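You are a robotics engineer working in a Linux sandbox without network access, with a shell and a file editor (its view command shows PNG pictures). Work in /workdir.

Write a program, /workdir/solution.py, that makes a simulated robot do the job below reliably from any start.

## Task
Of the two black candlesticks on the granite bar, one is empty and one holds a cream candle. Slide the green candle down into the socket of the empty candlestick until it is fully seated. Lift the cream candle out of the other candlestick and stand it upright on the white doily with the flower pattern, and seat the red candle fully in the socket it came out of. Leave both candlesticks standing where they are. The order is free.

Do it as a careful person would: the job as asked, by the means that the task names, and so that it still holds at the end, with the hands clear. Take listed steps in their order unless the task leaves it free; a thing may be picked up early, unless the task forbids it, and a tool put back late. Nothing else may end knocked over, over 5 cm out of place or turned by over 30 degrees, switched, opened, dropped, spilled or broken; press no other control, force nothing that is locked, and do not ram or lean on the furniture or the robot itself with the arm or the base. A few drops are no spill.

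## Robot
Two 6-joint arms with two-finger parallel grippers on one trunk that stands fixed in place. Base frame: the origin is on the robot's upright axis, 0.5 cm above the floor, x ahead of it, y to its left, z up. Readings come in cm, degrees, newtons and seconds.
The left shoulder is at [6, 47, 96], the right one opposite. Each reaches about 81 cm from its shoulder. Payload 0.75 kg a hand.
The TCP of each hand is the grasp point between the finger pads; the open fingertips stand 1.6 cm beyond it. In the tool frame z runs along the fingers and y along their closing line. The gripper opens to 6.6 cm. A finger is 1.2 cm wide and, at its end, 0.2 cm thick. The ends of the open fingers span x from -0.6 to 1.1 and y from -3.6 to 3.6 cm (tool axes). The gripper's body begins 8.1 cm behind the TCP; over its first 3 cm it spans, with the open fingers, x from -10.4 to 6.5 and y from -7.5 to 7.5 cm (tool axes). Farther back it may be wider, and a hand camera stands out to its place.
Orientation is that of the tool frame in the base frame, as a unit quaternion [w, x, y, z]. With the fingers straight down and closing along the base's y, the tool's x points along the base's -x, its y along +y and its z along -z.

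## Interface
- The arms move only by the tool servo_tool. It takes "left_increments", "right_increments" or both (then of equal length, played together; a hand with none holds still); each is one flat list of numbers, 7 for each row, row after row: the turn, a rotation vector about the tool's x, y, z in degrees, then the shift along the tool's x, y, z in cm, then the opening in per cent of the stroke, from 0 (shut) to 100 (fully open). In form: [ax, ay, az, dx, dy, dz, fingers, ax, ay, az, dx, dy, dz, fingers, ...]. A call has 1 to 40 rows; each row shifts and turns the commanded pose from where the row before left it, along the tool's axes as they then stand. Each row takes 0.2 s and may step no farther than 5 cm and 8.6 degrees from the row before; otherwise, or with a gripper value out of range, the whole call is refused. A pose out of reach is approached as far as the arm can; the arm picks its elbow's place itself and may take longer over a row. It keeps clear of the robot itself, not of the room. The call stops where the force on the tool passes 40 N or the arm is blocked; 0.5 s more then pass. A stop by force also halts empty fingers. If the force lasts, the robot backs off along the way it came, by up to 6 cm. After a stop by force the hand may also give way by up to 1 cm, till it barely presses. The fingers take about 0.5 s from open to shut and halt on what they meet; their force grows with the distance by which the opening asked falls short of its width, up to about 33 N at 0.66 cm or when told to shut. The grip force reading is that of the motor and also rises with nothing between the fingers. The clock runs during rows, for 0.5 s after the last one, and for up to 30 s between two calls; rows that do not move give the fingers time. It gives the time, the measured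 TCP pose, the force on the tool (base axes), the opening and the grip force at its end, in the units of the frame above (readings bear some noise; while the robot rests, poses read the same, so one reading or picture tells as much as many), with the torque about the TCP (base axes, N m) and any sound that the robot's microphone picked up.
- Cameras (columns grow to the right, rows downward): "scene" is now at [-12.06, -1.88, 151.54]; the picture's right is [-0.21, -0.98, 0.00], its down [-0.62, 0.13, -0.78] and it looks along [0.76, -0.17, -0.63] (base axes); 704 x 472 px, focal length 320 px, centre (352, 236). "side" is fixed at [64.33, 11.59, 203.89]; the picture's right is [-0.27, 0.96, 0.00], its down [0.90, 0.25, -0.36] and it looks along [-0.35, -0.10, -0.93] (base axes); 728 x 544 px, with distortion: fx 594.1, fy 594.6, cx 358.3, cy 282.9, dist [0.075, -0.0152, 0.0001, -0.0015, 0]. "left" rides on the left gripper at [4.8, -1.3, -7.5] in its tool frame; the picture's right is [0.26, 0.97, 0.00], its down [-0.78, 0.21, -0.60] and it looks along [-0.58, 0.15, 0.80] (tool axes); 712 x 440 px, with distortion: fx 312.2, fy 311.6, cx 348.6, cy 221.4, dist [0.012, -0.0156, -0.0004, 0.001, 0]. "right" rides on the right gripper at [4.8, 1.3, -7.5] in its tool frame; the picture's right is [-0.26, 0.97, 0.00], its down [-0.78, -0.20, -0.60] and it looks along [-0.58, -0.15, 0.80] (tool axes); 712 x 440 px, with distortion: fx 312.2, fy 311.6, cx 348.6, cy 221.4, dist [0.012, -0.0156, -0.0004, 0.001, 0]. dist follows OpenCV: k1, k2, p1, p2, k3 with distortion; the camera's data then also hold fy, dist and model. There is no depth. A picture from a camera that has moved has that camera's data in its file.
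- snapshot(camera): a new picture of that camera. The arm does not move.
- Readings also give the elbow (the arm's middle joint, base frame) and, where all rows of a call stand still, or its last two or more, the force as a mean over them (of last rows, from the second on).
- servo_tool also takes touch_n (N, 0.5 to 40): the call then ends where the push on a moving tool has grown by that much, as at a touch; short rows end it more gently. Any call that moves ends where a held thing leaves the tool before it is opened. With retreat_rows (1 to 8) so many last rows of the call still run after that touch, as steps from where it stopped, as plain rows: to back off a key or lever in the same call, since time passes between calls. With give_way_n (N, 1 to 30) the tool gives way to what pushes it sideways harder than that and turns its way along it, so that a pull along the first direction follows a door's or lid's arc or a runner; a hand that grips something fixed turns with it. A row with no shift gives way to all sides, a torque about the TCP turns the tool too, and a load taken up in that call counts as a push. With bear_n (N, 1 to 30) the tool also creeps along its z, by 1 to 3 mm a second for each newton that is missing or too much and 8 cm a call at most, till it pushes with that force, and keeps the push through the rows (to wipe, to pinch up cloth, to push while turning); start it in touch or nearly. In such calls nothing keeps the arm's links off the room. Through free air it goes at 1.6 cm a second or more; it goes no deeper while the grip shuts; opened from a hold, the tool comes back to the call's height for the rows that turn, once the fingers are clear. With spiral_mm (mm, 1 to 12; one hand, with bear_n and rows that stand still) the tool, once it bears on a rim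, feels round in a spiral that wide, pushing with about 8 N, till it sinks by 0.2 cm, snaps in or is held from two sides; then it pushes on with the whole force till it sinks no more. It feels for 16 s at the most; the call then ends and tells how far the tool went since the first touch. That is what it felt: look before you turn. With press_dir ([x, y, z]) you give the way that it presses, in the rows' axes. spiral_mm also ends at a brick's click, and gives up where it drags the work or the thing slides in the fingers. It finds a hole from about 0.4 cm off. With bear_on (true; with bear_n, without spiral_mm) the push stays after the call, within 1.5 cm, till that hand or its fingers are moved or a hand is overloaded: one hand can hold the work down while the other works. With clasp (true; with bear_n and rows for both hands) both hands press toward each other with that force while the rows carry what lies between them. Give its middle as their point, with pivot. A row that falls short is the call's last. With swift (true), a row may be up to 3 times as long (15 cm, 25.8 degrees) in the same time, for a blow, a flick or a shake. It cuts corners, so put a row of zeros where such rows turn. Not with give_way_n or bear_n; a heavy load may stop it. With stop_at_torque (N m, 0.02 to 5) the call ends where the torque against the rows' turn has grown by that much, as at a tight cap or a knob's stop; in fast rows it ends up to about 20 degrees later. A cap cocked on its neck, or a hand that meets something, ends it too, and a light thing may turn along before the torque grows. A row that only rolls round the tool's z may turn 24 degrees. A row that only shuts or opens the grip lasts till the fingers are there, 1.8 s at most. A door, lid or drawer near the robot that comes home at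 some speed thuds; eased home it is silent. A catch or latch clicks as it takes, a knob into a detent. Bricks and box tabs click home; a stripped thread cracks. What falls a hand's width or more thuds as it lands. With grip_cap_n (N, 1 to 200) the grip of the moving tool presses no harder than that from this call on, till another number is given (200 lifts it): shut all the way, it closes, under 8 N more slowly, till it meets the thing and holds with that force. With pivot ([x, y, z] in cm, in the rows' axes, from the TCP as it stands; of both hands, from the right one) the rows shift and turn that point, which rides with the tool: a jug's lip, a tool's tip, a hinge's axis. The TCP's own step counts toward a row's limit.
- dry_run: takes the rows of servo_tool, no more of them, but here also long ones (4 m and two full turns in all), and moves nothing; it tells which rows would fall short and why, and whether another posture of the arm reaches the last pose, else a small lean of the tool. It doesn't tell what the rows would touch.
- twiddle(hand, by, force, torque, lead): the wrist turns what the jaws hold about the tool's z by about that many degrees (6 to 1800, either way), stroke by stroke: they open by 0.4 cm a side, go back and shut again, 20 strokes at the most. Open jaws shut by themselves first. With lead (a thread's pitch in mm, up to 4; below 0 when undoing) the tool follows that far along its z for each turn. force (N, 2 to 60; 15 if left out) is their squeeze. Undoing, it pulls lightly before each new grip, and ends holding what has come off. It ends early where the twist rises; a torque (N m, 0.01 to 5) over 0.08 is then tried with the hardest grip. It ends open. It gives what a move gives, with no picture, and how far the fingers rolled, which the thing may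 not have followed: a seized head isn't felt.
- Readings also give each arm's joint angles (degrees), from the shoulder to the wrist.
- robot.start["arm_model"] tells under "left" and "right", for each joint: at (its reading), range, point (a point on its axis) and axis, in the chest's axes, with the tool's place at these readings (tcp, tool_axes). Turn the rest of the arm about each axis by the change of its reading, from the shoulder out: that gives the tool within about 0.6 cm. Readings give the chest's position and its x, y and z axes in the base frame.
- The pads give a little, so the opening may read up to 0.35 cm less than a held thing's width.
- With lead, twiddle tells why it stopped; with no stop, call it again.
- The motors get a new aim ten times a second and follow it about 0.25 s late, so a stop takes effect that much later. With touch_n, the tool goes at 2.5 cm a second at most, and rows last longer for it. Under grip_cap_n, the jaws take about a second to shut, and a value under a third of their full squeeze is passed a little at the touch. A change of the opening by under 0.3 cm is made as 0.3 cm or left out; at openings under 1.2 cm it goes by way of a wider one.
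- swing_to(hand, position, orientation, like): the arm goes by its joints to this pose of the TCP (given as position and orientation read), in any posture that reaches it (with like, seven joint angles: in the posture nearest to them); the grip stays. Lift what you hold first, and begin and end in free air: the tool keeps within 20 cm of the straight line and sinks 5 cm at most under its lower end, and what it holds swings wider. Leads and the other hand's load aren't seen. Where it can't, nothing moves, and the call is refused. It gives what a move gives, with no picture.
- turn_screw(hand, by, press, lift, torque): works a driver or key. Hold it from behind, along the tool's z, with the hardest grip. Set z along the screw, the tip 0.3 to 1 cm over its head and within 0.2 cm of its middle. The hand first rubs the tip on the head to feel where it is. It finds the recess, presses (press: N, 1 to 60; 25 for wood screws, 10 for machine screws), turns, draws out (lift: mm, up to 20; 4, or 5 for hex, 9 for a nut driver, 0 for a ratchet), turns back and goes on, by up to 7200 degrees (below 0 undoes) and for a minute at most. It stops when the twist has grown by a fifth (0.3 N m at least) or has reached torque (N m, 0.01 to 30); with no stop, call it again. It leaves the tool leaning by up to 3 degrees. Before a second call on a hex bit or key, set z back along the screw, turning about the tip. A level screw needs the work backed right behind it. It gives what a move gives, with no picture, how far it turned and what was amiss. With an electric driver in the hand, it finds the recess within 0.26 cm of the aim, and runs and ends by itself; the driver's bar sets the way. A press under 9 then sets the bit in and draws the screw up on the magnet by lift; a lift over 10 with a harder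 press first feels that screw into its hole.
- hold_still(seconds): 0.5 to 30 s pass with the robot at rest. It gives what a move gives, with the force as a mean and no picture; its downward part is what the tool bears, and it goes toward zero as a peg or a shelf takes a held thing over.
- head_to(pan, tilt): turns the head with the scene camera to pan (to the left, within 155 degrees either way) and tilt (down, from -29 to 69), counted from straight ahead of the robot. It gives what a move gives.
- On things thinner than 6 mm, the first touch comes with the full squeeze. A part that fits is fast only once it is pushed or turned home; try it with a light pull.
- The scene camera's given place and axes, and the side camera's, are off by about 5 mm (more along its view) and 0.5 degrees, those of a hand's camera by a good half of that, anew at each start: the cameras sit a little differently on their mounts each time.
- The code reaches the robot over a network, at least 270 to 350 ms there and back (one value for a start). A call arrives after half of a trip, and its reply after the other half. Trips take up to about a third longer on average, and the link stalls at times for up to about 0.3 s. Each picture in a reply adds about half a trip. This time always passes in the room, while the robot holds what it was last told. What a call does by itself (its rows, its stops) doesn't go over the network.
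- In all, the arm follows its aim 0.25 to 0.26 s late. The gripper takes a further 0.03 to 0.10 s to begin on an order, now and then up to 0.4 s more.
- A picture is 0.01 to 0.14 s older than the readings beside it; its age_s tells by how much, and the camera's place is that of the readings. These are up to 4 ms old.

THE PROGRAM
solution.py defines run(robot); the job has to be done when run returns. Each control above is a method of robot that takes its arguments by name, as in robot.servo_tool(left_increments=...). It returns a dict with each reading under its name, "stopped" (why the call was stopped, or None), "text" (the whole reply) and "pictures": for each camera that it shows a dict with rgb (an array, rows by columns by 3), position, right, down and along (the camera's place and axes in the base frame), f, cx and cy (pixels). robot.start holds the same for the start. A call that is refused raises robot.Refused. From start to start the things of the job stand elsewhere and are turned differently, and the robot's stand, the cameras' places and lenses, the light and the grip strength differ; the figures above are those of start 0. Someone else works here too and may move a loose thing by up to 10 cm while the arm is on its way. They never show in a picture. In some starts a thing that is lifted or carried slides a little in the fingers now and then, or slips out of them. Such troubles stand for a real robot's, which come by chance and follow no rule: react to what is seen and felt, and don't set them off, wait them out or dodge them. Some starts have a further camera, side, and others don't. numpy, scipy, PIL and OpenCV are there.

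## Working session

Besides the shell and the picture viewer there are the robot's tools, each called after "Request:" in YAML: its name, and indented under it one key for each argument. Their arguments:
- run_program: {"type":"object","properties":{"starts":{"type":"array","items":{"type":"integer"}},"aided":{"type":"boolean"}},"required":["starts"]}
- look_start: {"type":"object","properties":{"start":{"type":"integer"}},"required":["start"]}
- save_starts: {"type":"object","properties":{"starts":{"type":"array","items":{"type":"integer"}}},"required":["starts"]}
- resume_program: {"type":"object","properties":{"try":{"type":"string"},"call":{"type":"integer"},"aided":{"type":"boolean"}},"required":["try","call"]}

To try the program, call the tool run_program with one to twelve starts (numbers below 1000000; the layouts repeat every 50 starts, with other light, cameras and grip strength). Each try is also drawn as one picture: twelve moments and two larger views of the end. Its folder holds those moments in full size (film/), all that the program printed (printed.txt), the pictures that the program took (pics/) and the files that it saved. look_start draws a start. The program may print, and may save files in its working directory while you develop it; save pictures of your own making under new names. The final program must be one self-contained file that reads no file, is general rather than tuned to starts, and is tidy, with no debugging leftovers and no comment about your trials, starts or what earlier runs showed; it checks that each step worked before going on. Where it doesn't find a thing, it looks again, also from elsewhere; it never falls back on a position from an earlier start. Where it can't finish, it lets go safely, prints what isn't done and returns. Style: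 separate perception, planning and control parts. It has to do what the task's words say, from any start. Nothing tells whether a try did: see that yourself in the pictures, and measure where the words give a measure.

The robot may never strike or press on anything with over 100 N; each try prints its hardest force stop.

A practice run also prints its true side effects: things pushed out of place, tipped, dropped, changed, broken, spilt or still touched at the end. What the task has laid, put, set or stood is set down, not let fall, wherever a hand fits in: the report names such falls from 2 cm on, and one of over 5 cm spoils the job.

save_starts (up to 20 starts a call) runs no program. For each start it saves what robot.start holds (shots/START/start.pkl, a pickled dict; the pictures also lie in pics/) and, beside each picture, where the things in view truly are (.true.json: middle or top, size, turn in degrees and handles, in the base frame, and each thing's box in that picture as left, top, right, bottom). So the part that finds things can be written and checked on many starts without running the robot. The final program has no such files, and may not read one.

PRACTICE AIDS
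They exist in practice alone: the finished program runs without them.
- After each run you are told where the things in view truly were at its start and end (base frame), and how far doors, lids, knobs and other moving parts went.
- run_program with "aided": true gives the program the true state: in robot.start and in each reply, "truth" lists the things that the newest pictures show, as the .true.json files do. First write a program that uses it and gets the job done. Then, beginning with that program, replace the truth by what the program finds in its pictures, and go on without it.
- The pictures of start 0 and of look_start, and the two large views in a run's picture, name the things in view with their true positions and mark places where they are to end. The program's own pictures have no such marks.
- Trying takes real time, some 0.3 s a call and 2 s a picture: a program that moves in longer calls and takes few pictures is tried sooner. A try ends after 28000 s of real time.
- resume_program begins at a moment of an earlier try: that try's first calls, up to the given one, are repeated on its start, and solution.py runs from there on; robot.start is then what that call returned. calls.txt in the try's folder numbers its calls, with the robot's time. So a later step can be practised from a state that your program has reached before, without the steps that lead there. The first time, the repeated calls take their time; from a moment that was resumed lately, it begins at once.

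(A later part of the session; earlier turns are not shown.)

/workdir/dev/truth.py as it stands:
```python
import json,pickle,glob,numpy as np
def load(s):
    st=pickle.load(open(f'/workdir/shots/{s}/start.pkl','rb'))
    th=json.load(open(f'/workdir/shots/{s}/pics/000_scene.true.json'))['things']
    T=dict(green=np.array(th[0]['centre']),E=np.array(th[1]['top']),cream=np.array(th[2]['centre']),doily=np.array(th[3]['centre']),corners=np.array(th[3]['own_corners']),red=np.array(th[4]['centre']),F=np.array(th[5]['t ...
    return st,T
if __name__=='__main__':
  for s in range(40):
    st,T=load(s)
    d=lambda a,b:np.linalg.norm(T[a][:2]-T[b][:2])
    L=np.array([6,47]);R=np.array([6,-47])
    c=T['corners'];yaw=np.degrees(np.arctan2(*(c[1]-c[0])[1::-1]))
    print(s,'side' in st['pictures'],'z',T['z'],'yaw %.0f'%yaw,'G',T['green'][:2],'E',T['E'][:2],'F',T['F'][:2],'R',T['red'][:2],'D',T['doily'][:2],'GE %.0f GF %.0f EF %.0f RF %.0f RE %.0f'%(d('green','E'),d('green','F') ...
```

```bash
cd /workdir && cat > dev/stands.py <<'EOF'
import sys,os,json; sys.path.insert(0,'/workdir/dev')
import numpy as np, collections
from truth import load
ks=sorted(int(k) for k in os.listdir('/workdir/shots'))
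D=collections.defaultdict(lambda: collections.defaultdict(list))
for k in ks:
    st,T=load(k)
    c=T['corners']; d=c[1]-c[0]
    D[k%50][(round(T['doily'][0]),round(T['doily'][1]),round(np.degrees(np.arctan2(d[1],d[0]))))].append(k)
    if abs(st['left_position'][0]-30)>1 or abs(st['right_position'][2]-116)>1 or abs(st['left_position'][2]-116)>1 or abs(st['right_position'][0]-30)>1: print('start pose',k,st['left_position'],st['right_position'])
    if 'side' not in st['pictures']: print('no side',k)
odd=lambda s: not(-32<s[1]<-5 and -52<s[2]<-30)
n=0
for l in sorted(D):
    o={s:v for s,v in D[l].items() if odd(s)}
    n+=sum(len(v) for v in o.values())*(l!=1)
    if o: print(l,len(D[l]),'stands;',' '.join(f'{s}:{v[:3]}' for s,v in o.items()))
print('odd',n,'of',sum(k>=50 and k%50!=1 for k in ks), 'stands per layout',[len(D[l]) for l in sorted(D)])
EOF
python3 dev/stands.py
```

```text
1 4 stands; (60, -68, -80):[101, 301, 3001] (71, 42, -35):[151, 251, 351]
2 3 stands; (68, 19, -37):[152]
5 1 stands; (51, -31, -80):[5, 105, 155]
15 2 stands; (53, -33, -81):[15]
24 2 stands; (62, -4, -40):[24, 124]
27 1 stands; (59, -30, -80):[27, 177]
odd 9 of 100 stands per layout [1, 4, 3, 2, 1, 1, 1, 1, 1, 2, 2, 1, 1, 1, 1, 2, 1, 2, 1, 1, 1, 2, 2, 1, 2, 2, 1, 1, 2, 2, 2, 2, 1, 1, 1, 1, 2, 1, 2, 1, 1, 1, 1, 1, 1, 1, 1, 1, 1, 1]
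```

```bash
cd /workdir && cat src/b2_world.py
```

```text
# ---------------------------------------------------------- perception: world

def spread(cm, degrees):
    """Standard deviations of a twist."""
    return np.r_[np.broadcast_to(cm, 3), np.radians(np.broadcast_to(degrees, 3))]


class Belief:
    """A tree of frames with six unknown errors each, all in one Gaussian. A hand's errors are its joints'."""

    def __init__(self, names, links):
        self.slots = {name: slice(6 * i, 6 * i + 6) for i, name in enumerate((*links, *names))}
        self.x = np.zeros(6 * len(self.slots))
        self.P = np.zeros((len(self.x), len(self.x)))
        self.links, self.joints, self.mounts = links, {}, {}

    def __contains__(self, name):
        return name in self.mounts

    def parent(self, name):
        return self.mounts[name][0] if name in self else None

    def mount(self, name, parent, pose, deviations):
        slot = self.slots[name]
        self.mounts[name] = (parent, pose)
        self.x[slot] = self.P[slot] = self.P[:, slot] = 0
        self.loosen(name, deviations)

    def loosen(self, name, deviations, axes=np.eye(3)):
        root = np.kron(np.eye(2), axes) * deviations
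        self.P[self.slots[name], self.slots[name]] += root @ root.T

    def saved(self):
        return self.x.copy(), self.P.copy(), dict(self.mounts)

    def restore(self, saved):
        self.x, self.P, self.mounts = saved[0].copy(), saved[1].copy(), dict(saved[2])

    def pose(self, name, x=None):
        """A frame's pose in the base frame."""
        error = (self.x if x is None else x)[self.slots[name]]
        if name in self.links:
            return self.links[name].pose(self.joints[name] + error)
        parent, mount = self.mounts[name]
        local = mount @ Pose(error[:3], rotation(error[3:]))
        return self.pose(parent, x) @ local if parent else local

    def relative(self, frame, name, x=None):
        return self.pose(frame, x).inverse() @ self.pose(name, x)

    def sensitivity(self, frame, name, pivot):
        """How the twist of name within frame depends on the errors."""
        G = np.zeros((6, len(self.x)))
        now = self.relative(frame, name)
        for node in (frame, name):
            while node:
                for i in range(len(self.x))[self.slots[node]]:
                    nudged = self.x + 1e-5 * (np.arange(len(self.x)) == i)
                    G[:, i] = now.twist_to(self.relative(frame, name, nudged), pivot) / 1e-5
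                node = self.parent(node)
        return G


@dataclass
class Shot:
    """A view, the frame of its camera, and the mask of what the robot doesn't hide in it."""
    eye: str
    view: View
    free: np.ndarray


class World(Belief):
    """Where the things, the hands and the cameras are, as the pictures tell."""
    SURE, SEEN, GONE = 0.55, 0.32, 0.2
    FINGER = np.array([(1.3, -0.1, 1.9), (-0.8, -0.1, 1.9), (1.3, 0.6, 1.9), (2.6, -0.1, -4.3), (3.2, -0.1, -5.6),
                       (-2.2, -0.1, -6.5), (2.6, 2.2, -4.3), (3.2, 2.2, -5.6), (-2.2, 2.2, -6.5), (2, 0, -7.5)])

    def __init__(self, links):
        eyes = [camera + " camera" for camera in ("scene", "side", *SIDES)]
        super().__init__(("bar", "bar end", "doily", *eyes, *STICKS, *CANDLES), links)
        self.openings, self.whites, self.wick_evidence, self.fallen = {}, {}, {}, set()
        self.mount("bar", None, Pose.upright(0, 0, 87), spread((0, 0, 2.5), 0))
        for side in links:
            self.loosen(side, np.radians([1.4, 1.0, 1.2, 3.0, 2.5, 3.0]))

    def things(self):
        return [name for name in (*STICKS, *CANDLES) if name in self]

    def missing(self, names=(*STICKS, *CANDLES, "doily")):
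        return [name for name in names if name not in self]

    def load(self, holder):
        """The candle in a hand or a candlestick, or None."""
        return next((name for name in CANDLES if self.parent(name) == holder), None)

    def note_arm(self, side, joints, opening):
        travel = min(np.abs(joints - self.joints.get(side, joints)).max(), 1.0)
        self.loosen(side, np.radians([0.1, 0.15, 0.15, 0.3, 0.3, 0.3]) * np.sqrt(travel))
        self.joints[side], self.openings[side] = joints, opening

    def rest(self, name, support, place, cm, axis=UP):
        """Notes that a thing rests on the bar or in a candlestick, within cm of a place."""
        place = (place - self.pose(support).p) * [1, 1, 0] + (support in STICKS) * SEAT_H * UP
        self.mount(name, support, at_rest(place, axis, support in STICKS), spread(0.05, 0.1))
        self.unsettle(name, cm)

    def unsettle(self, name, cm):
        """Allows for a thing having been nudged in the ways that its support leaves free."""
        if self.parent(name) in SIDES:
            self.loosen(name, cm * spread((0.6, 0.1, 0.6), (1, 6, 1)), self.relative(name, self.parent(name)).R)
        elif self.parent(name) in STICKS:
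            self.loosen(name, cm * spread(0.6, 8))
        elif abs(self.pose(name).R[2, 2]) < 0.5:
            self.loosen(name, spread((0, cm, cm), (10 * cm, 0, 0)))
        else:
            self.loosen(name, spread((cm, cm, 0), 0))

    def hold(self, name, side):
        self.mount(name, side, self.relative(side, name), spread(0.3, 3))
        self.fallen.discard(name)

    def lose(self, name):
        """Notes that a thing's place is unknown. A lost candle may rest any way up."""
        if self.load(name):
            self.lose(self.load(name))
        del self.mounts[name]
        if name in CANDLES:
            self.fallen.add(name)
            self.wick_evidence[name] = 0.0

    def shot(self, camera, picture):
        view, eye = View(picture), camera + " camera"
        if camera in SIDES:
            if eye not in self:
                mount = self.links[camera].pose(self.joints[camera]).inverse() @ view.stated
                self.mount(eye, camera, mount, spread((0.15, 0.15, 0.25), 0.25))
        elif eye not in self or not np.allclose(self.mounts[eye][1].R, view.stated.R, atol=2e-3):
            self.mount(eye, None, view.stated, spread((0.3, 0.3, 0.5), 0.35))
        hidden = np.zeros(view.valid.shape, np.uint8)
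        to_eye = self.pose(eye).inverse()
        ball = unit(np.random.default_rng(0).standard_normal((60, 3)))
        for side, link in self.links.items():
            tool = self.pose(side)
            if side == camera:
                finger = self.FINGER + [0, self.openings[side] / 2, 0]
                solids = tool.apply(np.array([finger, finger * [1, -1, 1]]))
            else:
                solids = link.bulk(tool.p, tool.R)[:, None] + (link.radii[:, None, None] + 1.2) * ball
            view.paint(hidden, to_eye.apply(solids), 1)
        shot = Shot(eye, view, view.valid & (hidden == 0))
        if "doily" in self:
            view.true_white = self.doily_white(shot)
        return shot

    def doily_white(self, shot):
        """The tone of the doily's white border, as a shot's camera has shown it so far; None if it hasn't."""
        grid = np.mgrid[-20:21, -15:16, 0:1].reshape(3, -1).T
        border = grid[abs((DOILY_HALF - abs(grid[:, :2])).min(-1) - 3) < 1.5]
        at = shot.view.index(shot.view.project(self.relative(shot.eye, "doily").apply(border)))
        tones = shot.view.tone[at][(self.depth_map(shot, None)[at] > 999) & (shot.view.light[at].min(-1) > 0.6)]
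        samples = self.whites.setdefault(shot.eye, [])
        samples += list(unit(tones[tones.max(-1) ** 2 < 250]))
        return np.median(samples, axis=0) if len(samples) > 100 else None

    def depth(self, shot, name, place):
        """The order in which things hide each other: by level distance, a raised candle before its candlestick."""
        raised = name in CANDLES and place[2] > self.pose("bar").p[2] + SEAT_H - 1
        return np.linalg.norm((place - self.pose(shot.eye).p)[:2]) - 2.0 * raised

    def depth_map(self, shot, without):
        layers = []
        for name in self.things():
            if name != without:
                body, depth = Body(name, self.relative(shot.eye, name)), self.depth(shot, name, self.pose(name).p)
                layers.append((depth, body.solids()))
                if name in STICKS:
                    layers.append((depth - RING_R, body.solids(np.pi / 2)[-1:]))
        depths = np.full(shot.free.shape, 1e3, np.float32)
        for depth, solids in sorted(layers, key=lambda layer: -layer[0]):
            shot.view.paint(depths, solids, depth)
        return cv2.erode(np.where(shot.free, depths, np.float32(-1e3)), np.ones((5, 5)))

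    def clear(self, shot, name):
        """The mask of where nothing hides a thing."""
        return self.depth_map(shot, name) > self.depth(shot, name, self.pose(name).p)

    def match(self, shot, name):
        """Fits a thing near where it is believed to be and learns from it.

        Gives the quality, or None if too little of it shows. The less sure its place, the more has to show.
        """
        view, clear = shot.view, self.clear(shot, name)
        body = Body(name, self.relative(shot.eye, name))
        points = view.outline(body, clear)[0]
        if len(points) < 12:
            return None
        pivot = points.mean(0)
        G = self.sensitivity(shot.eye, name, pivot)
        noise = np.diag(spread(0.015 + 0.0004 * np.linalg.norm(pivot), 0.2) ** 2)
        noise[:3, :3] += 0.005 ** 2 * np.outer(pivot, pivot)
        prior = G @ self.P @ G.T + noise
        visible_cm = len(points) * view.SPACING * np.median(points[:, 2]) / view.focal[0]
        if visible_cm < min(1.0 + 5 * np.sqrt(prior[:3, :3].max()), 7.0):
            return None
        stiffness = np.linalg.inv(prior)
        gain = self.P @ G.T @ stiffness

        def body_at(twist):
            pose = self.relative(shot.eye, name, self.x + gain @ twist)
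            return Body(name, pose.twisted(noise @ stiffness @ twist, pivot))

        fit = view.fit(body_at, clear, pivot, prior)
        if fit.quality >= self.SEEN:
            self.x = self.x + gain @ fit.twist
            self.P = self.P - gain @ (prior - fit.covariance) @ gain.T
            self.P = (self.P + self.P.T) / 2
        return fit.quality

    def has_room(self, name, places):
        """Whether a thing can be at places: apart from the others, and on the bar up to the doily's far end."""
        others = [other for other in self.things() if other != name]
        room = [np.linalg.norm(places - self.pose(other).p, axis=-1) > 4.5 for other in others]
        if "doily" in self:
            room += [self.inset(places) > -3, self.pose("doily").inverse().apply(places)[..., 0] < DOILY_HALF[0]]
        return np.all(room, axis=0)

    def choose(self, shots, name, guesses, margin=0.0):
        """Tries each guess, a function that mounts the thing, and keeps the best if it is seen with that margin."""
        before = self.saved()
        best = (margin, before)
        for guess in guesses:
            self.restore(before)
            guess()
            qualities = [self.match(shot, name) for shot in shots]
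            support = sum(max(quality - self.SEEN, -0.03) for quality in qualities if quality is not None)
            if support > best[0] and self.has_room(name, self.pose(name).p):
                best = (support, self.saved())
        self.restore(best[1])
        return best[0] > margin

    def outline_length(self, shot, name, mask=None):
        return len(shot.view.outline(Body(name, self.relative(shot.eye, name)), mask)[0])

    def is_in_plain_sight(self, shots, name):
        return any(self.outline_length(shot, name, self.clear(shot, name)) > 0.5 * self.outline_length(shot, name)
                   for shot in shots)

    def track(self, shots, need=()):
        """Follows the known things into new shots, the most prominent first, and names those that were seen."""
        seen = []
        for name in sorted(self.things(), key=lambda name: -sum(self.outline_length(s, name, s.free) for s in shots)):
            if self.follow(shots, name, name in need):
                seen.append(name)
                self.settle_wick(shots, name)
        return seen

    def follow(self, shots, name, needed):
        """Tells whether a thing is seen. It is sought farther off if it is needed or held, or has plainly gone."""
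        held = self.parent(name) in SIDES
        if held:
            self.loosen(name, spread(0.1, 1.5))
        quality = max(self.match(shot, name) or 0 for shot in shots)
        if needed and name in self.fallen and quality < self.SURE:
            return self.find_attitude(shots, name)
        if quality >= self.SEEN:
            return True
        if needed or held:
            return self.find_again(shots, name)
        gone = quality < self.GONE and self.parent(name) == "bar" and self.is_in_plain_sight(shots, name)
        return gone and self.find_again(shots, name, margin=0.15)

    def find_again(self, shots, name, margin=0.0):
        nudges = (1.5, 3.0) if self.parent(name) in SIDES else (1.5,)
        if self.choose(shots, name, [partial(self.unsettle, name, cm) for cm in nudges], margin):
            return True
        return self.parent(name) == "bar" and self.find(shots, name, margin)

    def find_attitude(self, shots, name):
        """Tries all the ways that a candle can rest about where it is believed to be."""
        support, pose = self.parent(name), self.pose(name)
        axes = [-axis if axis @ pose.R[:, 2] < -0.7 else axis for axis in resting_axes(support in STICKS)]
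        guesses = [partial(self.rest, name, support, pose.apply(MIDDLE), 1.5, axis) for axis in axes]
        found = self.choose(shots, name, guesses)
        if self.pose(name).R[:, 2] @ pose.R[:, 2] < 0.9:
            self.wick_evidence[name] = 0.0
        return found

    def candidates(self, shot, name, axes):
        """The places on the bar, each with one of the axes, where a thing looks likeliest to rest."""
        to_eye, depths = self.pose(shot.eye).inverse(), self.depth_map(shot, name)
        tile = np.mgrid[-5:5:0.5, -5:5:0.5, 0:1].reshape(3, -1).T
        twists = np.column_stack([tile @ to_eye.R.T, 0 * tile])
        places, merits = [], []
        middles = np.mgrid[20:91:10, -45:46:10, 0:1].reshape(3, -1).T + self.pose("bar").p
        for middle in middles[self.inset(middles) > -6] if "bar end" in self else middles:
            clear = depths > self.depth(shot, name, middle)
            bodies = [Body(name, to_eye @ at_rest(middle, axis)) for axis in axes]
            places.append(middle + tile)
            merits.append([shot.view.likeness(body, clear, twists, body.foot) for body in bodies])
        places, merits = np.concatenate(places), np.concatenate(merits, 1)
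        merits *= self.has_room(name, places)
        found = []
        while len(found) < 2 + len(axes) and merits.max() > 0.12:
            k, i = np.unravel_index(merits.argmax(), merits.shape)
            found.append((places[i], axes[k]))
            merits[k, np.linalg.norm(places - places[i], axis=1) < 3] = 0
        return found

    def find(self, shots, name, margin=0.0):
        """Searches the whole bar for a thing. Cream stands out only from above, and against a true white."""
        if name == "cream":
            shots = [shot for shot in shots
                     if shot.view.true_white is not None and self.relative("bar", shot.eye).p[2] > RIM_H]
        axes = resting_axes(False) if name in self.fallen else [UP]
        guesses = [partial(self.rest, name, "bar", place, 1.5, axis)
                   for shot in shots for place, axis in self.candidates(shot, name, axes)]
        return self.choose(shots, name, guesses, margin)

    def settle_wick(self, shots, name):
        """Tells the ends of a candle that was lost apart by its wick. The most telling view so far decides."""
        for shot in shots if name in self.wick_evidence and self.parent(name) not in SIDES else ():
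            if (self.match(shot, name) or 0) >= self.SEEN:
                pose, body = self.pose(name), Body(name, self.relative(shot.eye, name))
                evidence = shot.view.wick(body, self.clear(shot, name))
                if abs(evidence) > max(self.wick_evidence[name], 0.1 * pose.R[2, 2]):
                    self.wick_evidence[name] = abs(evidence)
                    if (evidence > 0) != (body.eye_height > 0):
                        self.rest(name, self.parent(name), pose.apply(MIDDLE), 0.5, -pose.R[:, 2])

    def tint_share(self, shots, name):
        """How far the pictures show a candle's colour where it is believed to be; 1 if it is hidden."""
        shares = [1.0]
        for shot in shots:
            body = Body(name, self.relative(shot.eye, name))
            area = shot.view.paint(np.zeros(shot.free.shape, np.uint8), body.solids(), 1) > 0
            shares += list(shot.view.tints[name][area & self.clear(shot, name)])
        return np.mean(shares)

    def socket_tint(self, shots, stick, colour):
        """The share of a socket's mouth that shows a colour, seen from above; 0 if it is hidden."""
        mouth = np.mgrid[-1.5:1.6, -1.5:1.6, 0:1].reshape(3, -1).T + (RIM_H + 0.3) * UP
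        tints = []
        for shot in shots:
            if unit(self.relative(stick, shot.eye).p - RIM_H * UP)[2] > 0.25:
                at = shot.view.index(shot.view.project(self.relative(shot.eye, stick).apply(mouth)))
                clear = self.depth_map(shot, stick)[at] > self.depth(shot, stick, self.pose(stick).p) - RING_R
                tints += list(shot.view.tints[colour][at][clear])
        return np.mean(tints) if len(tints) >= 6 else 0.0

    def find_in_socket(self, shots, name):
        """Notes a missing candle whose colour fills a socket's mouth. A fallen one may be perched there any way up."""
        for stick in STICKS:
            share = self.socket_tint(shots, stick, name) if stick in self and name not in self else 0.0
            if share > 0.4 and not self.load(stick):
                self.rest(name, stick, self.pose(stick).p, 0.35)
                if name in self.fallen and self.find_attitude(shots, name):
                    self.settle_wick(shots, name)
                elif share < 0.8:
                    del self.mounts[name]

    def find_bar_and_doily(self, shots):
        """Finds the doily as a white border on dark stone, and the bar's end as a dark half disc before it."""
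        grid = np.moveaxis(np.mgrid[0:120, -70:70, 0:1][..., 0], 0, -1) + self.pose("bar").p
        light, weight = np.zeros((2, *grid.shape[:2]), np.float32)
        for shot in shots:
            at = shot.view.index(shot.view.project(self.pose(shot.eye).inverse().apply(grid)))
            clear = self.depth_map(shot, None)[at] > 999
            light += clear * ramp(shot.view.light[at].min(-1), 0.3, 0.95)
            weight += clear

        def best_contrast(pale, dark, allowed=True):
            pale, dark = (cv2.filter2D(light, -1, band) / (cv2.filter2D(weight, -1, band) + 20)
                          for band in (np.float32(pale), np.float32(dark)))
            contrast = (pale - dark) * allowed
            return contrast.max(), grid.reshape(-1, 3)[contrast.argmax()] * [1, 1, 0]

        offsets = np.moveaxis(np.mgrid[-27:28, -27:28, 0:1][..., 0], 0, -1)
        fits = []
        for R in rotation(np.radians(np.arange(0, 180, 2))[:, None] * UP):
            inset = (DOILY_HALF - abs(offsets @ R)[..., :2]).min(-1)
            fits.append((*best_contrast(abs(inset - 2.5) < 2.5, abs(inset + 1.5) < 1.5), R))
        contrast, place, R = max(fits, key=lambda fit: fit[0])
        if contrast > 0.5:
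            doily = Pose(place, R if place @ R[:, 0] > 0 else R * [-1, -1, 1])
            inset = np.where(offsets @ doily.R[:, 0] < 5, BAR_END_R - np.linalg.norm(offsets, axis=-1), np.inf)
            along, across, _ = np.moveaxis(doily.inverse().apply(grid), -1, 0)
            before = abs(along + DOILY_HALF[0] + BAR_END_R / 3) < BAR_END_R / 3
            in_line = abs(across) < BAR_HALF_WIDTH - DOILY_HALF[1]
            _, place = best_contrast(abs(inset + 1.5) < 1.5, abs(inset - 1.5) < 1.5, before & in_line)
            self.mount("doily", "bar", doily, spread(0, 0))
            self.mount("bar end", "bar", Pose(place, doily.R), spread(0, 0))

    def inset(self, points):
        """How far points lie inside of the bar's edge."""
        x, y, _ = np.moveaxis(self.pose("bar end").inverse().apply(points), -1, 0)
        return np.maximum(BAR_END_R - np.hypot(x, y), BAR_HALF_WIDTH - np.hypot(np.minimum(x, 0), y))

    def survey(self, shots):
        """Looks for all that is missing."""
        for name in ("green", *STICKS, "red", "cream"):
            for colour in CANDLES:
                self.find_in_socket(shots, colour)
            if name not in self and (name != "cream" or name in self.fallen) and self.find(shots, name):
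                self.settle_wick(shots, name)
        if "doily" not in self:
            self.find_bar_and_doily(shots)
```

```bash
cd /workdir && cat src/b1_view.py
```

```text
# ------------------------------------------------------- perception: pictures

# Turned shapes, as (radius, height) from the foot up.
CANDLE_SHAPE = np.array([(0, 0), (CANDLE_R, 0), (CANDLE_R, CANDLE_H), (0, CANDLE_H)])
STICK_SHAPE = np.array([(0, 0), (4.0, 0), (4.0, 1.0), (1.49, 2.48), (1.96, 4.89), (3.76, 9.97), (3.26, 14.91),
                        (1.2, 17.93), (1.95, 19.43), (0.78, 20.96), (0.78, 23.57), (STICK_R, 24.44),
                        (STICK_R, 24.94), (RING_R, 24.94), (RING_R, RIM_H), (0, RIM_H)])


class Body:
    """A candle or candlestick at a pose in a camera's frame."""

    def __init__(self, name, pose):
        self.shape, self.colour = (CANDLE_SHAPE, name) if name in CANDLES else (STICK_SHAPE, "black")
        self.foot, self.axis = pose.p, pose.R[:, 2]
        self.eye_height = -self.foot @ self.axis
        out = -self.foot - self.eye_height * self.axis
        self.eye_distance, self.toward = np.linalg.norm(out), unit(out)
        self.across = np.cross(self.axis, self.toward)

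    def rings(self, arc=np.pi):
        """Points round the shape's circles, up to arc either way from the side that faces the camera."""
        angle = np.linspace(-arc, arc, 41)[:, None]
        circle = np.cos(angle) * self.toward + np.sin(angle) * self.across
        return self.foot + self.shape[:, 1, None, None] * self.axis + self.shape[:, 0, None, None] * circle

    def solids(self, arc=np.pi):
        rings = self.rings(arc)
        return np.concatenate([rings[1:-2], rings[2:-1]], 1)

    def inside(self, points):
        """Surface points drawn well into the body."""
        height = ((points - self.foot) @ self.axis)[:, None]
        out = points - self.foot - height * self.axis
        out -= unit(out) * 0.7
        return self.foot + np.clip(height, 0.8, self.shape[-1, 1] - 0.8) * self.axis + out

    def contour(self, step):
        """Points where sight lines graze the surface, step radians apart, with tangents and outward directions."""
        far, height = self.eye_distance, self.eye_height
        r, h = self.shape.T
        along = unit(np.diff(self.shape, axis=0))
        normal = np.column_stack([along[:, 1], -along[:, 0]])
        level = normal[:, 0] * r[:-1] - normal[:, 1] * (height - h[:-1])
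        sight = np.maximum(np.hypot(far, height - h), 3)
        rows = []
        for i in range(1, len(r) - 1):
            if along[i - 1] @ normal[i] > 1e-3:
                angle = np.linspace(0, 2 * np.pi, int(2 * np.pi * r[i] / step / sight[i]) + 4, endpoint=False)
                faces = normal[i - 1:i + 1, :1] * far * np.cos(angle) > level[i - 1:i + 1, None]
                outward = normal[i - 1] + normal[i]
                rows += [(r[i], h[i], a, 0, 0, 1, *outward) for a in angle[faces[0] != faces[1]]]
            if abs(level[i]) < normal[i, 0] * far:
                angle = np.arccos(level[i] / (normal[i, 0] * far))
                length = np.hypot(r[i + 1] - r[i], h[i + 1] - h[i])
                count = int(length * far / step / sight[i] ** 2)
                rows += [(*(self.shape[i] + along[i] * length * (k + 0.5) / count), a, *along[i], 0, *normal[i])
                         for k in range(count) for a in (angle, -angle)]
        r, h, angle, t_out, t_up, t_round, n_out, n_up = np.array(rows).reshape(-1, 8).T[..., None]
        out = np.cos(angle) * self.toward + np.sin(angle) * self.across
        return (self.foot + r * out + h * self.axis,
                t_out * out + t_up * self.axis + t_round * np.cross(self.axis, out),
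                n_out * out + n_up * self.axis)


@dataclass
class Fit:
    """The twist that lays a body on its picture, the covariance that is left, and how well it fits (0 to 1)."""
    twist: np.ndarray
    covariance: np.ndarray
    quality: float


class View:
    """A picture, freed of lens distortion and set in a blank margin."""
    MARGIN, SPACING = 80, 2.5

    def __init__(self, picture):
        rgb = np.asarray(picture["rgb"], np.float32)
        axes = np.column_stack([picture["right"], picture["down"], picture["along"]])
        self.stated = Pose(np.array(picture["position"], float), Rotation.from_matrix(axes).as_matrix())
        self.focal = np.array([picture["f"], picture.get("fy") or picture["f"]])
        self.centre = np.array([picture["cx"], picture["cy"]]) - 0.5 + self.MARGIN
        self.size = np.array(rgb.shape[1::-1]) + 2 * self.MARGIN
        lens, canvas = (np.vstack([np.column_stack([np.diag(self.focal), self.centre - margin]), UP])
                        for margin in (self.MARGIN, 0))
        dist = np.zeros(5) if picture.get("dist") is None else np.array(picture["dist"], float)
        maps = cv2.initUndistortRectifyMap(lens, dist, None, canvas, self.size.tolist(), cv2.CV_32FC1)
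        self.valid = cv2.remap(np.ones(rgb.shape[:2], np.uint8), *maps, cv2.INTER_NEAREST) > 0
        rgb = cv2.remap(rgb, *maps, cv2.INTER_LINEAR, borderMode=cv2.BORDER_REPLICATE)
        self.tone = np.sqrt(cv2.GaussianBlur(rgb, (0, 0), 0.7) + 4)
        tones = self.tone[self.valid][::7]
        self.pale = np.median(tones[tones.min(-1) >= np.percentile(tones.min(-1), 75)], axis=0)
        self.light = self.tone ** 2 / min(self.pale.mean() ** 2, 190)
        self.true_white = None

    @cached_property
    def tints(self):
        """For each colour, how far each pixel has it (0 to 1). Telling cream from grey takes a true white."""
        white = self.pale if self.true_white is None else self.true_white
        red, green, blue = cv2.split(2 * np.log(self.tone / white))
        light = self.light.max(-1)
        cream = ramp(np.maximum(abs(green - red), abs(green - blue)), 0.4, 0.22)
        if self.true_white is not None:
            warm = ramp(red - green, 0.005, 0.03) * ramp(green - blue, 0.0, 0.02) * ramp(green - blue, 0.16, 0.11)
            cream *= 0.3 + 0.7 * warm
        return {"green": ramp(green - red, 0.2, 0.45) * ramp(green - blue, 0.15, 0.35) * ramp(light, 0.15, 0.3),
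                "red": ramp(red - green, 0.15, 0.5) * ramp(green - blue, 0.15, 0.03) * ramp(light, 0.12, 0.24),
                "cream": cream * ramp(light, 0.25, 0.45),
                "black": ramp(light, 0.7, 0.25)}

    @cached_property
    def edges(self):
        """How distinct an edge runs across each of eight directions: sharp maps and widened ones."""
        gx, gy = (cv2.Sobel(self.tone, cv2.CV_32F, *order, scale=1 / 8) for order in ((1, 0), (0, 1)))
        xx, xy, yy = (np.einsum("ijk,ijk->ij", a, b) for a, b in ((gx, gx), (gx, gy), (gy, gy)))
        angles = np.arange(8, dtype=np.float32) * np.pi / 8
        slopes = [np.sqrt(abs(xx * c * c + 2 * xy * c * s + yy * s * s))
                  for c, s in zip(np.cos(angles), np.sin(angles))]
        excess = [np.maximum(slopes[k] - slopes[k - 4], 0) ** 2 for k in range(8)]
        return [np.array([cv2.GaussianBlur(cv2.dilate(e / (e + 0.2), np.ones((width, width))), (0, 0), width / 3)
                          for e in excess]) for width in (3, 7)]

    def project(self, points):
        return self.centre + self.focal * points[..., :2] / np.maximum(points[..., 2:], 0.3)

    def index(self, pixels):
        nearest = np.clip(np.round(pixels), 0, self.size - 1).astype(int)
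        return nearest[..., 1], nearest[..., 0]

    def paint(self, image, solids, value):
        """Fills in convex solids, each given by its corners."""
        for corners in solids:
            if corners[:, 2].max() > 1:
                pixels = np.round(4 * np.clip(self.project(corners), -8000, 8000)).astype(np.int32)
                cv2.fillConvexPoly(image, cv2.convexHull(pixels), float(value), shift=2)
        return image

    def outline(self, body, clear=None):
        """Points, pixels and outward normals of a body's silhouette, within the mask clear if given."""
        points, tangents, outward = body.contour(self.SPACING / self.focal[0])
        pixels = self.project(points)
        plane = np.cross(points, tangents)
        normals = unit(plane[:, :2] * np.sign((plane * outward).sum(-1, keepdims=True)))
        silhouette = self.paint(np.zeros(self.valid.shape, np.uint8), body.solids(), 1)
        keep = (silhouette[self.index(pixels + 2.5 * normals)] == 0) & (points[:, 2] > 2)
        keep &= ((pixels > 0) & (pixels < self.size)).all(-1)
        if clear is not None:
            keep &= clear[self.index(pixels)]
        return points[keep], pixels[keep], normals[keep]

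    def likeness(self, body, clear, twists, pivot):
        """A rough measure of how well the body fits after each of many twists."""
        points, _, normals = self.outline(body)
        if len(points) < 8:
            return np.zeros(len(twists))
        stride = 1 + len(points) // 90
        points, normals = points[::stride], normals[::stride]
        near = int(np.linalg.norm(points.mean(0)) < 40)
        turns = np.swapaxes(rotation(twists[:, 3:]), 1, 2)
        pixels, core = (self.project((p - pivot) @ turns + pivot + twists[:, None, :3])
                        for p in (points, body.inside(points)))
        rim, core = self.index(pixels), self.index(core)
        direction = np.round(np.arctan2(normals[:, 1], normals[:, 0]) * 8 / np.pi).astype(int) % 8
        edges = self.edges[near][(direction, *rim)]
        if body.colour == "black":
            inner, outer = (self.tone[..., 1][self.index(pixels + way * (2 + 3 * near) * normals)] for way in (-1, 1))
            edges *= 0.5 + 0.5 * np.tanh(2 * (outer - inner))
        edge = (edges * clear[rim]).sum(1) / (clear[rim].sum(1) + 0.1 * len(points))
        return edge * self.colour_fit(body, clear, core)

    def colour_fit(self, body, clear, at):
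        return ramp((self.tints[body.colour][at] * clear[at]).sum(-1) / np.maximum(clear[at].sum(-1), 1), 0.2, 0.75)

    def wick(self, body, clear):
        """Evidence for (above 0) or against a wick, a thin dark stub, on the candle's end that faces the camera."""
        end = body.foot + np.clip(body.eye_height, 0, CANDLE_H) * body.axis
        grid = np.mgrid[-0.6:0.7:0.6, -0.45:0.5:0.075, -1.5:0.5:0.1, 0:1]
        pixels = self.project(end + (grid[0] + grid[1]) * body.across + grid[2] * body.toward)
        if abs(unit(end) @ body.axis) < 0.12 or not clear[self.index(pixels)].all():
            return 0.0
        left, middle, right = (cv2.remap(self.light, np.float32(p), None, cv2.INTER_LINEAR).max(-1) for p in pixels)
        return (1 - middle / np.minimum(left, right)).max() - min(0.012 * self.focal[0] / np.linalg.norm(end), 0.25)

    def nearest_edges(self, pixels, normals, reach, faint):
        """For each outline pixel, the offset along its normal to the likeliest edge, and how distinct that is."""
        offsets = np.arange(-np.ceil(2 * reach) - 2, np.ceil(2 * reach) + 2.1, 0.5)
        lines = pixels[:, None] + offsets[:, None] * normals[:, None]
        run = normals[:, None, ::-1] * [1, -1]
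        strips = [cv2.remap(self.tone, np.float32(lines + k * run), None, cv2.INTER_LINEAR) for k in (-1, 0, 1)]
        tones = sum(strips) / 3
        askew = np.linalg.norm(strips[2] - strips[0], axis=-1)[:, 2:-2] / 2
        slope = np.maximum(np.linalg.norm(tones[:, 3:-1] - tones[:, 1:-3], axis=-1) - askew, 0)
        steep = np.linalg.norm(tones[:, 2:] ** 2 - tones[:, :-2] ** 2, axis=-1)
        before, here, after = steep[:, :-2], steep[:, 1:-1], steep[:, 2:]
        distinct = ((here >= before) & (here > after)) * slope ** 2 / (slope ** 2 + faint ** 2 + askew ** 2)
        best = (distinct * slope ** 0.25 * np.exp(-0.5 * (offsets[2:-2] / reach) ** 2)).argmax(1)
        pick = np.arange(len(best)), best
        bend = np.minimum(before[pick] - 2 * here[pick] + after[pick], -1e-6)
        fine = np.clip(0.25 * (before[pick] - after[pick]) / bend, -0.25, 0.25)
        inner, outer = (tones[pick[0], np.clip(best + k, 0, len(offsets) - 1)].mean(-1) for k in (-2, 6))
        glare = 0.48 * (outer - inner) / (outer + inner)
        return offsets[2:-2][best] + fine + glare, distinct[pick]

    def refine(self, body_at, clear, twist, pivot, prior):
        """Draws a twisted body's outline onto the nearest edges, by robust least squares."""
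        stiffness = np.linalg.inv(prior)
        for reach in (5, 3.5, 2.5, 1.8, 1.4, 1.2)[2 * int(np.linalg.norm(pivot) > 40):]:
            body = body_at(twist)
            points, pixels, normals = self.outline(body, clear)
            if len(points) < 6:
                return Fit(twist, prior, 0.0)
            offsets, distinct = self.nearest_edges(pixels, normals, reach, 0.14 if body.colour == "cream" else 0.28)
            slant = -(normals * (pixels - self.centre)).sum(1)
            by_shift = np.column_stack([normals * self.focal, slant]) / points[:, 2:]
            J = np.column_stack([by_shift, np.cross(points - pivot - twist[:3], by_shift)])
            step = np.zeros(6)
            for _ in range(4):
                weighted = J.T * 0.5 * distinct / (1 + (2 * (offsets - J @ step) / reach) ** 2) ** 2
                covariance = np.linalg.inv(weighted @ J + stiffness)
                step = covariance @ (weighted @ offsets - stiffness @ twist)
            twist = twist + step
        on_edge = (distinct * np.exp(-0.5 * ((offsets - J @ step) / 0.6) ** 2)).sum()
        by_chance = 0.2 * (np.linalg.slogdet(prior)[1] - np.linalg.slogdet(covariance)[1])
        core = self.index(self.project(body.inside(points)))
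        return Fit(twist, covariance, (on_edge - by_chance) / (len(points) + 4) * self.colour_fit(body, clear, core))

    def fit(self, body_at, clear, pivot, prior):
        """The best fit of a body whose twist about the pivot has the covariance prior."""
        random = np.random.default_rng(0)
        scale = np.linalg.cholesky(prior).T
        best = np.zeros((1, 6))
        for width, count in ((1.3, 3000), (0.3, 40)):
            draws = (best + width * random.standard_normal((count, len(best), 6))).reshape(-1, 6)
            merit = self.likeness(body_at(np.zeros(6)), clear, draws @ scale, pivot)
            best = draws[np.argsort(-merit * np.exp(-0.004 * (draws ** 2).sum(1)))[:40]]
        starts = [np.zeros(6)]
        for twist in best @ scale:
            apart = self.project(pivot + np.array(starts)[:, :3]) - self.project(pivot + twist[:3])
            if len(starts) < 4 and np.linalg.norm(apart, axis=1).min() > 1.5:
                starts.append(twist)
        return max((self.refine(body_at, clear, twist, pivot, prior) for twist in starts), key=lambda f: f.quality)
```

```bash
cd /workdir && python3 - <<'EOF'
import cv2, numpy as np
rows=[]
for k in (151,101,152):
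    r=[]
    for c in ('scene','side','left','right'):
        im=cv2.imread(f'shots/{k}/pics/000_{c}.png'); im=cv2.resize(im,(400,270),interpolation=cv2.INTER_AREA)
        cv2.putText(im,f'{k} {c}',(3,16),0,0.6,(0,255,255),2); r.append(im)
    rows.append(np.hstack(r))
cv2.imwrite('dev/m.png',np.vstack(rows))
EOF
cat src/z_dev.py; cat dev/plantest.py; cat dev/replay.py | head -60
python3 - <<'EOF'
import sys,os; sys.path.insert(0,'/workdir/dev')
import numpy as np
from truth import load
out=[]
for k in sorted(int(k) for k in os.listdir('/workdir/shots')):
    st,T=load(k); c=st['pictures']['scene']; p=np.array(c['position']); a=np.array(c['along'])
    hit=p+a*(100-p[2])/a[2]
    m=np.mean([T[n] for n in ('E','F','green','red','doily')],0)
    s=st['pictures']['side']; sp=np.array(s['position']); sa=np.array(s['along']); sh=sp+sa*(100-sp[2])/sa[2]
    out.append([*(hit-m)[:2],*(sh-m)[:2]])
out=np.array(out); print('gaze-mean',out.mean(0).round(),out.min(0).round(),out.max(0).round())
EOF
```

```text
# ---- development wrapper
_run = run
def run(robot):
    import pickle, traceback, time, builtins
    np.set_printoptions(precision=2, suppress=True, linewidth=200)
    log = []; out = open('dev.txt', 'w'); S = dict(truth=robot.start.get('truth'), n=0, calls=0, clock=0)
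    def say(*a): builtins.print(*a, file=out, flush=True)
    def loud(*a): say('##', *a); builtins.print('[%d]' % S['calls'], *a)
    globals()['print'] = loud
    def slim(r):
        r = dict(r); r.pop('text', None)
        r['pictures'] = {c: {k: v for k, v in p.items() if k != 'rgb'} for c, p in (r.get('pictures') or {}).items()}
        if 'truth' in r: r['truth'] = [t for t in r['truth'] if 'magnet' not in t['name']]
        return r
    class Spy:
        Refused = robot.Refused
        start = robot.start if not NOSIDE else {**robot.start, 'pictures': {c: p for c, p in robot.start['pictures'].items() if c != 'side'}}
        def __getattr__(self, name):
            def call(**k):
                r = getattr(robot, name)(**k); S['calls'] += 1
                log.append((name, k, slim(r))); S['truth'] = r.get('truth'); S['clock'] = r.get('clock', S['clock'])
                extra = [l for l in r.get('text', '').split('\n') if 'heard' in l.lower()]
                if extra: loud('SOUND', extra)
                for h in SIDES:
                    if h + '_wrist_force' in r: S[h] = np.linalg.norm(r[h + '_wrist_force'])
                return r
            return call
    def wrap(owner, name, after):
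        f = owner[name] if isinstance(owner, dict) else getattr(owner, name)
        def g(*a, **k):
            r = f(*a, **k); after(r, *a, **k); return r
        owner.__setitem__(name, g) if isinstance(owner, dict) else setattr(owner, name, g)
    Q = []
    wrap(World, 'match', lambda q, w, shot, name: q is not None and Q.append('%s/%s %.2f' % (name[:2], shot.eye[:2], q)))
    def tracked(seen, w, shots, *a, **k):
        say('LOOK %d call %d t=%.0f' % (S['n'], S['calls'], S['clock']), ', '.join(Q[:24])); Q.clear()
        if S['truth']:
            e = []
            for n in w.things():
                P = w.pose(n); p = P.apply((SEAT_H if n in STICKS else 2.75) * UP)
                T = [t for t in S['truth'] if t['name'] == ('candlestick socket' if n in STICKS else 'votive candle')]
                if not T: continue
                t = min(T, key=lambda t: np.linalg.norm(t.get('top', t.get('centre')) - p))
                e.append('%s%s' % (n[:2], p - t.get('top', t.get('centre'))) + (' tilt %.0f/%d' % (np.degrees(np.arccos(min(1, P.R[2, 2]))), t['tilt']) if n in CANDLES and (w.parent(n) != 'bar' or t['tilt'] or P.R[2, 2] < 0.9) else ''))
            for c in CANDLES:
                if w.parent(c) in SIDES:
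                    C = [np.array(t['centre']) for t in S['truth'] if t['name'] == 'votive candle']; K = [np.array(t['top']) for t in S['truth'] if t['name'] == 'candlestick socket']
                    if C and K:
                        C = min(C, key=lambda p: np.linalg.norm(p - w.pose(c).p)); K = min(K, key=lambda p: np.linalg.norm(p - C))
                        if np.linalg.norm((C - K)[:2]) < 2: e.append('TRUE%s' % (C - K - 2.75 * UP))
            say('     err', ' '.join(e), [(t['centre'], t['tilt']) for t in S['truth'] if t['name'] == 'votive candle'] if w.missing() else '')
        for n in CANDLES:
            if w.parent(n) in SIDES:
                r = w.relative(n, w.parent(n)); say('     held', r.p, 'pitch %.1f roll %.1f' % tuple(np.degrees(np.arcsin(-r.R[2, :0:-1]))), [w.relative(s, n).p - SEAT_H * UP for s in STICKS if s in w and np.linalg.norm(w.relative(s, n).p[:2]) < 3])
            elif w.parent(n) in STICKS and n in (seen or ()): say('     seated', n, w.relative(w.parent(n), n).p - SEAT_H * UP)
        for sh in shots:
            v = sh.view; im = np.uint8((v.tone * 15.9).clip(0, 255))[:, :, ::-1].copy(); im[~sh.free, 0] = 150
            for n in w.things():
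                for p in v.outline(Body(n, w.relative(sh.eye, n)), w.depth_map(sh, n) > w.depth(sh, n, w.pose(n).p))[1]:
                    cv2.circle(im, tuple(np.round(p * 4).astype(int).tolist()), 4, (0, 255, 255) if seen is None or n in seen else (0, 0, 255), -1, shift=2)
            im = im[v.MARGIN:-v.MARGIN, v.MARGIN:-v.MARGIN]
            cv2.imwrite('o%03d_%s.jpg' % (S['n'], sh.eye[:2]), im[::-1, ::-1] if sh.eye[0] in 'lr' else im)
        log.append(('state', S['n'], (w.x.copy(), w.P.astype(float), {n: (m[0], m[1].p, m[1].R) for n, m in w.mounts.items()}, dict(w.joints), dict(w.openings)))); S['n'] += 1
    wrap(World, 'track', tracked); wrap(World, 'survey', tracked)
    wrap(Arm, 'move', lambda r, a, poses, *x, **k: say('   move', S['calls'], a.side[0], len(poses), 'to', poses[-1].p.round(1), 'off', a.pose.p - poses[-1].p, ''.join('-0+'[int(b) + 1] for b in a.ways), 'F%.0f' % S[a.side]))
    wrap(Arm, 'trim', lambda r, a, point, shift: say('   trim', S['calls'], shift, off(a)))
    def off(a): return [a.world.relative(s, n).p - SEAT_H * UP for n in [a.world.load(a.side)] for s in STICKS if n and s in a.world and np.linalg.norm(a.world.relative(s, n).p[:2]) < 3] or a.pose.p
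    wrap(Arm, 'sink', lambda r, a, cm: say('   sink', S['calls'], '%.2f' % cm, off(a), ''.join('-0+'[int(b) + 1] for b in a.ways), 'F%.0f' % S[a.side]))
    wrap(Job, 'poise', lambda *a: say('   poised'))
    wrap(Arm, 'grip', lambda r, a, shut: say('   grip', shut, a.world.openings[a.side]))
    hp = lambda R: np.degrees([np.arctan2(-R[0, 1], R[1, 1]), np.arctan2(-R[2, 2], -R[2, 0])]).round()
    wrap(globals(), 'plan_transfer', lambda p, w, c, *a, **k: say('PLAN', c, p.side, 'cost %.2f' % p.cost, hp(p.take), hp(p.put), p.support, p.goal.p, 'axes', p.source.R[:, 2], p.goal.R[:, 2]))
    wrap(Router, 'route', lambda r, ro, *a, **k: say('   route', 'inset %.0f' % min(ro.world.inset(p.p) for p in r[1]) if ro.load is not None else '', 'risk %.2f' % r[0]))
    if INJECT >= 100:
        rnd = np.random.default_rng(int(robot.start['pictures']['scene']['rgb'].sum()) + INJECT)
        due = {'green', 'red'}
        plain = Job.line_up
        def faulty(j, c, plan):
            a = j.arms[plan.side]
            if c in due:
                due.discard(c); shift = rnd.uniform(0.9, 1.6) * level_directions(1)[rnd.integers(360)] + rnd.uniform(1, 4) * UP
                a.move([a.pose.shifted(shift)], 0.5)
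                a.fingers = 100.0; a.send([a.command] * 3); a.move([a.pose.shifted(-5 * a.pose.R[:, 2])]); a.grip(True)
                raise Setback('INJECTED drop of %s at %s' % (c, shift))
            return plain(j, c, plan)
        Job.line_up = faulty
    elif INJECT:
        rnd = np.random.default_rng(int(robot.start['pictures']['scene']['rgb'].sum()) + INJECT)
        due = {c: (rnd.uniform(0.05, 0.8), rnd.uniform(5, 35)) for c in rnd.choice(CANDLES, 2, replace=False)}
        plain = Arm.move
        def faulty(a, poses, *x, **k):
            c = a.world.load(a.side)
            if c in due and len(poses) > 4:
                share, tilt = due.pop(c); way = in_steps([a.pose, *poses], 1.9, 4.9); n = 1 + int(share * len(way))
                plain(a, way[:n] + [way[n].twisted(np.r_[0, 0, 0, np.radians(tilt) * unit(way[n].R @ np.r_[0, 0.5 * rnd.standard_normal(), rnd.standard_normal()])], way[n].p)])
                a.fingers = 100.0; a.send([a.command] * 2); a.grip(True); plain(a, [way[n]])
                raise Setback('INJECTED drop of %s at %s' % (c, way[n].p.round()))
            plain(a, poses, *x, **k)
        Arm.move = faulty
    log.append(('start', {}, slim(robot.start)))
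    t0 = time.process_time()
    try:
        _run(Spy())
    except Exception:
        loud(traceback.format_exc())
        raise
    finally:
        loud('end t=%.0f cpu=%.0f' % (S['clock'], time.process_time() - t0))
        pickle.dump(log, open('log.pkl', 'wb'))
import sys,time; sys.path.insert(0,'/workdir/dev')
from surv import *
exec(open('/workdir/src/c_plan.py').read())
def truth_world(k):
    st,T=load(k); w=make(st); w.mount('bar',None,Pose.upright(0,0,T['z']),spread(0,0))
    for n,t in((STICKS[0],'E'),(STICKS[1],'F'),('green','green'),('red','red')): w.rest(n,'bar',T[t],.1)
    w.rest('cream',STICKS[1],T['F'],.1); c=T['corners']; yaw=np.arctan2(*(c[1]-c[0])[1::-1])
    w.mount('doily','bar',Pose(c.mean(0)*[1,1,0],rotation(yaw*UP)),spread(0,0)); w.mount('bar end','bar',w.mounts['doily'][1]@Pose.upright(-25,4,0),spread(0,0)); return w
def go(w,side,end):
    ro=Router(w,side); r,poses=ro.route(w.pose(side),end); link=w.links[side]
    q=np.array([link.joints(p) for p in in_steps([w.pose(side)]+poses,2,5)]); jump=np.degrees(abs(np.diff(q,axis=0)).max())
    w.joints[side]=link.joints(end)
    return '%.1f'%r+('/i%.0f'%min(w.inset(p.p) for p in poses) if ro.load is not None else '')+(' JUMP%d'%jump if jump>25 else '')
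def simulate(w,c,t):
    out=[]
    for _ in range(4):
        p=plan_transfer(w,c,t,np.radians(46)); hp=lambda R:'%d,%d'%tuple(np.degrees(bearing(R)[:2]).round())
        out.append('%s %s %.1f (%s>%s)'%(c[0],p.side[0],p.cost,hp(p.take),hp(p.put)))
        if p.cost>TOO_RISKY: out.append('FAIL'); break
        o=SIDES[1-SIDES.index(p.side)]; v=vantages(w.links[o])[0]
        if np.linalg.norm(w.pose(o).p-v.p)>16: out.append(go(w,o,v))
        g=Pose(grip_point(w.pose(c),p.take),p.take); out.append(go(w,p.side,g.shifted(-STAND_OFF*g.R[:,2])))
        link=w.links[p.side]; w.joints[p.side]=link.joints(g); w.hold(c,p.side); w.joints[p.side]=link.joints(g.shifted(LIFT*UP))
        e=Pose(p.goal.p-p.put@w.relative(p.side,c).p,p.put); out.append(go(w,p.side,e.shifted(LIFT*UP)))
        w.joints[p.side]=link.joints(e); assert w.pose(c).R[:,2]@p.goal.R[:,2]>.99
        w.rest(c,p.support,w.pose(c).apply(MIDDLE),.1,p.goal.R[:,2]); w.joints[p.side]=link.joints(e.shifted(-STAND_OFF*e.R[:,2]))
        if p.support==t or t=='doily' and stands_on_doily(w,c): break
        out.append('RELAY')
    return ' '.join(out)
if __name__=='__main__':
  for k in eval('np.r_[%s]'%sys.argv[1]):
    w=truth_world(k); t=time.time(); jobs=[('cream','doily'),('green',STICKS[0]),('red',STICKS[1])]
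    if sys.argv[2]=='plain': print(k,' | '.join(simulate(w,*j) for j in jobs),'%.0fs'%(time.time()-t),flush=True)
    elif sys.argv[2]=='tipped':
        rnd=np.random.default_rng(k); i=[0,0,1,2][k%4]
        for c,tt in jobs[:i]: w.rest(c,tt if tt in STICKS else 'bar',w.pose(tt).p,.1)
        c=jobs[i][0]; s=STICKS[c!='green']; tilt=np.radians(rnd.choice([20,71,71,90,109])); hd=rnd.integers(360)
        w.rest(c,s,w.pose(s).p,.1,level_directions(1)[hd]*np.sin(tilt)+np.cos(tilt)*UP)
        print(k,'tilt %d to %d'%(np.degrees(tilt),hd),simulate(w,*jobs[i]),'%.0fs'%(time.time()-t),flush=True)
    else:
        rnd=np.random.default_rng(k); i=k%3
        for c,tt in jobs[:i]: w.rest(c,tt if tt in STICKS else 'bar',w.pose(tt).p,.1)
        c=jobs[i][0]; a,b=w.pose(c).p,w.pose(jobs[i][1]).p
        while True:
            p=a+rnd.random()*(b-a)+5*rnd.standard_normal(3); p[2]=w.pose('bar').p[2]; d=w.pose('doily').inverse().apply(p)
            if Room(w,'left',(c,)).gap((p+MIDDLE)[None],CANDLE_R)>0.3 and np.hypot(min(d[0]+25,0),d[1]-4)<22: break
        w.rest(c,'bar',p,.1,level_directions(1)[rnd.integers(360)] if k%10 else -UP)
        print(k,'gap %.1f'%Room(w,'left',(c,)).gap((p+MIDDLE)[None],CANDLE_R),simulate(w,*jobs[i]),'%.0fs'%(time.time()-t),flush=True)
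import sys,glob,json,pickle,os
from PIL import Image
SRC=''.join(open('/workdir/src/'+f).read() for f in['a_head.py','b1_view.py','b2_world.py','c_plan.py'])
for a,b in json.loads(os.environ.get('SUB','[]')): assert a in SRC,a; SRC=SRC.replace(a,b)
exec(SRC)
cv2.setNumThreads(1)
np.set_printoptions(precision=2,suppress=True,linewidth=200)
def looks(d):
    """yields (look number, world after the look, {camera: loader}, truth)"""
    WH={}; log=pickle.load(open(d+'/log.pkl','rb')); st=log[0][2]; k=0; pics={}; fresh=True; truth=None
    files=sorted(f for f in glob.glob(d+'/pics/*.png') if not os.path.basename(f).startswith('000'))
    for name,a,r in log[1:]:
        if name=='snapshot':
            if fresh: pics={}; fresh=False
            f=files[k]; k+=1; assert a['camera'] in os.path.basename(f)
            pics[a['camera']]=(lambda f=f,p=r['pictures'][a['camera']]:{**p,'rgb':np.array(Image.open(f).convert('RGB'))}); truth=r.get('truth')
        elif name=='state':
            fresh=True; w=World({h:Linkage(h,st) for h in SIDES})
            if len(r[0])!=len(w.x): return
            w.whites=WH; w.x,w.P=r[0].copy(),r[1].copy(); w.mounts={n:(m[0],Pose(m[1],m[2])) for n,m in r[2].items()}; w.joints,w.openings=r[3],r[4]
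            yield a,w,pics,truth
def overlay(w,sh,names=None):
    v=sh.view; im=np.uint8((v.tone**2).clip(0,255))[:,:,::-1].copy(); im[~sh.free,0]=150
    for n in names if names is not None else w.things():
        if n in w:
          for p in v.outline(Body(n,w.relative(sh.eye,n)),w.depth_map(sh,n)>w.depth(sh,n,w.pose(n).p))[1][::2]:
            cv2.circle(im,tuple(np.round(p*4).astype(int).tolist()),4,(0,0,255),-1,shift=2)
    im=im[v.MARGIN:-v.MARGIN,v.MARGIN:-v.MARGIN]
    return (im[::-1,::-1] if sh.eye[0] in 'lr' else im).copy()
gaze-mean [ -2.   5. -11.   4.] [-24. -20. -28. -29.] [39. 25.  5. 36.]
```

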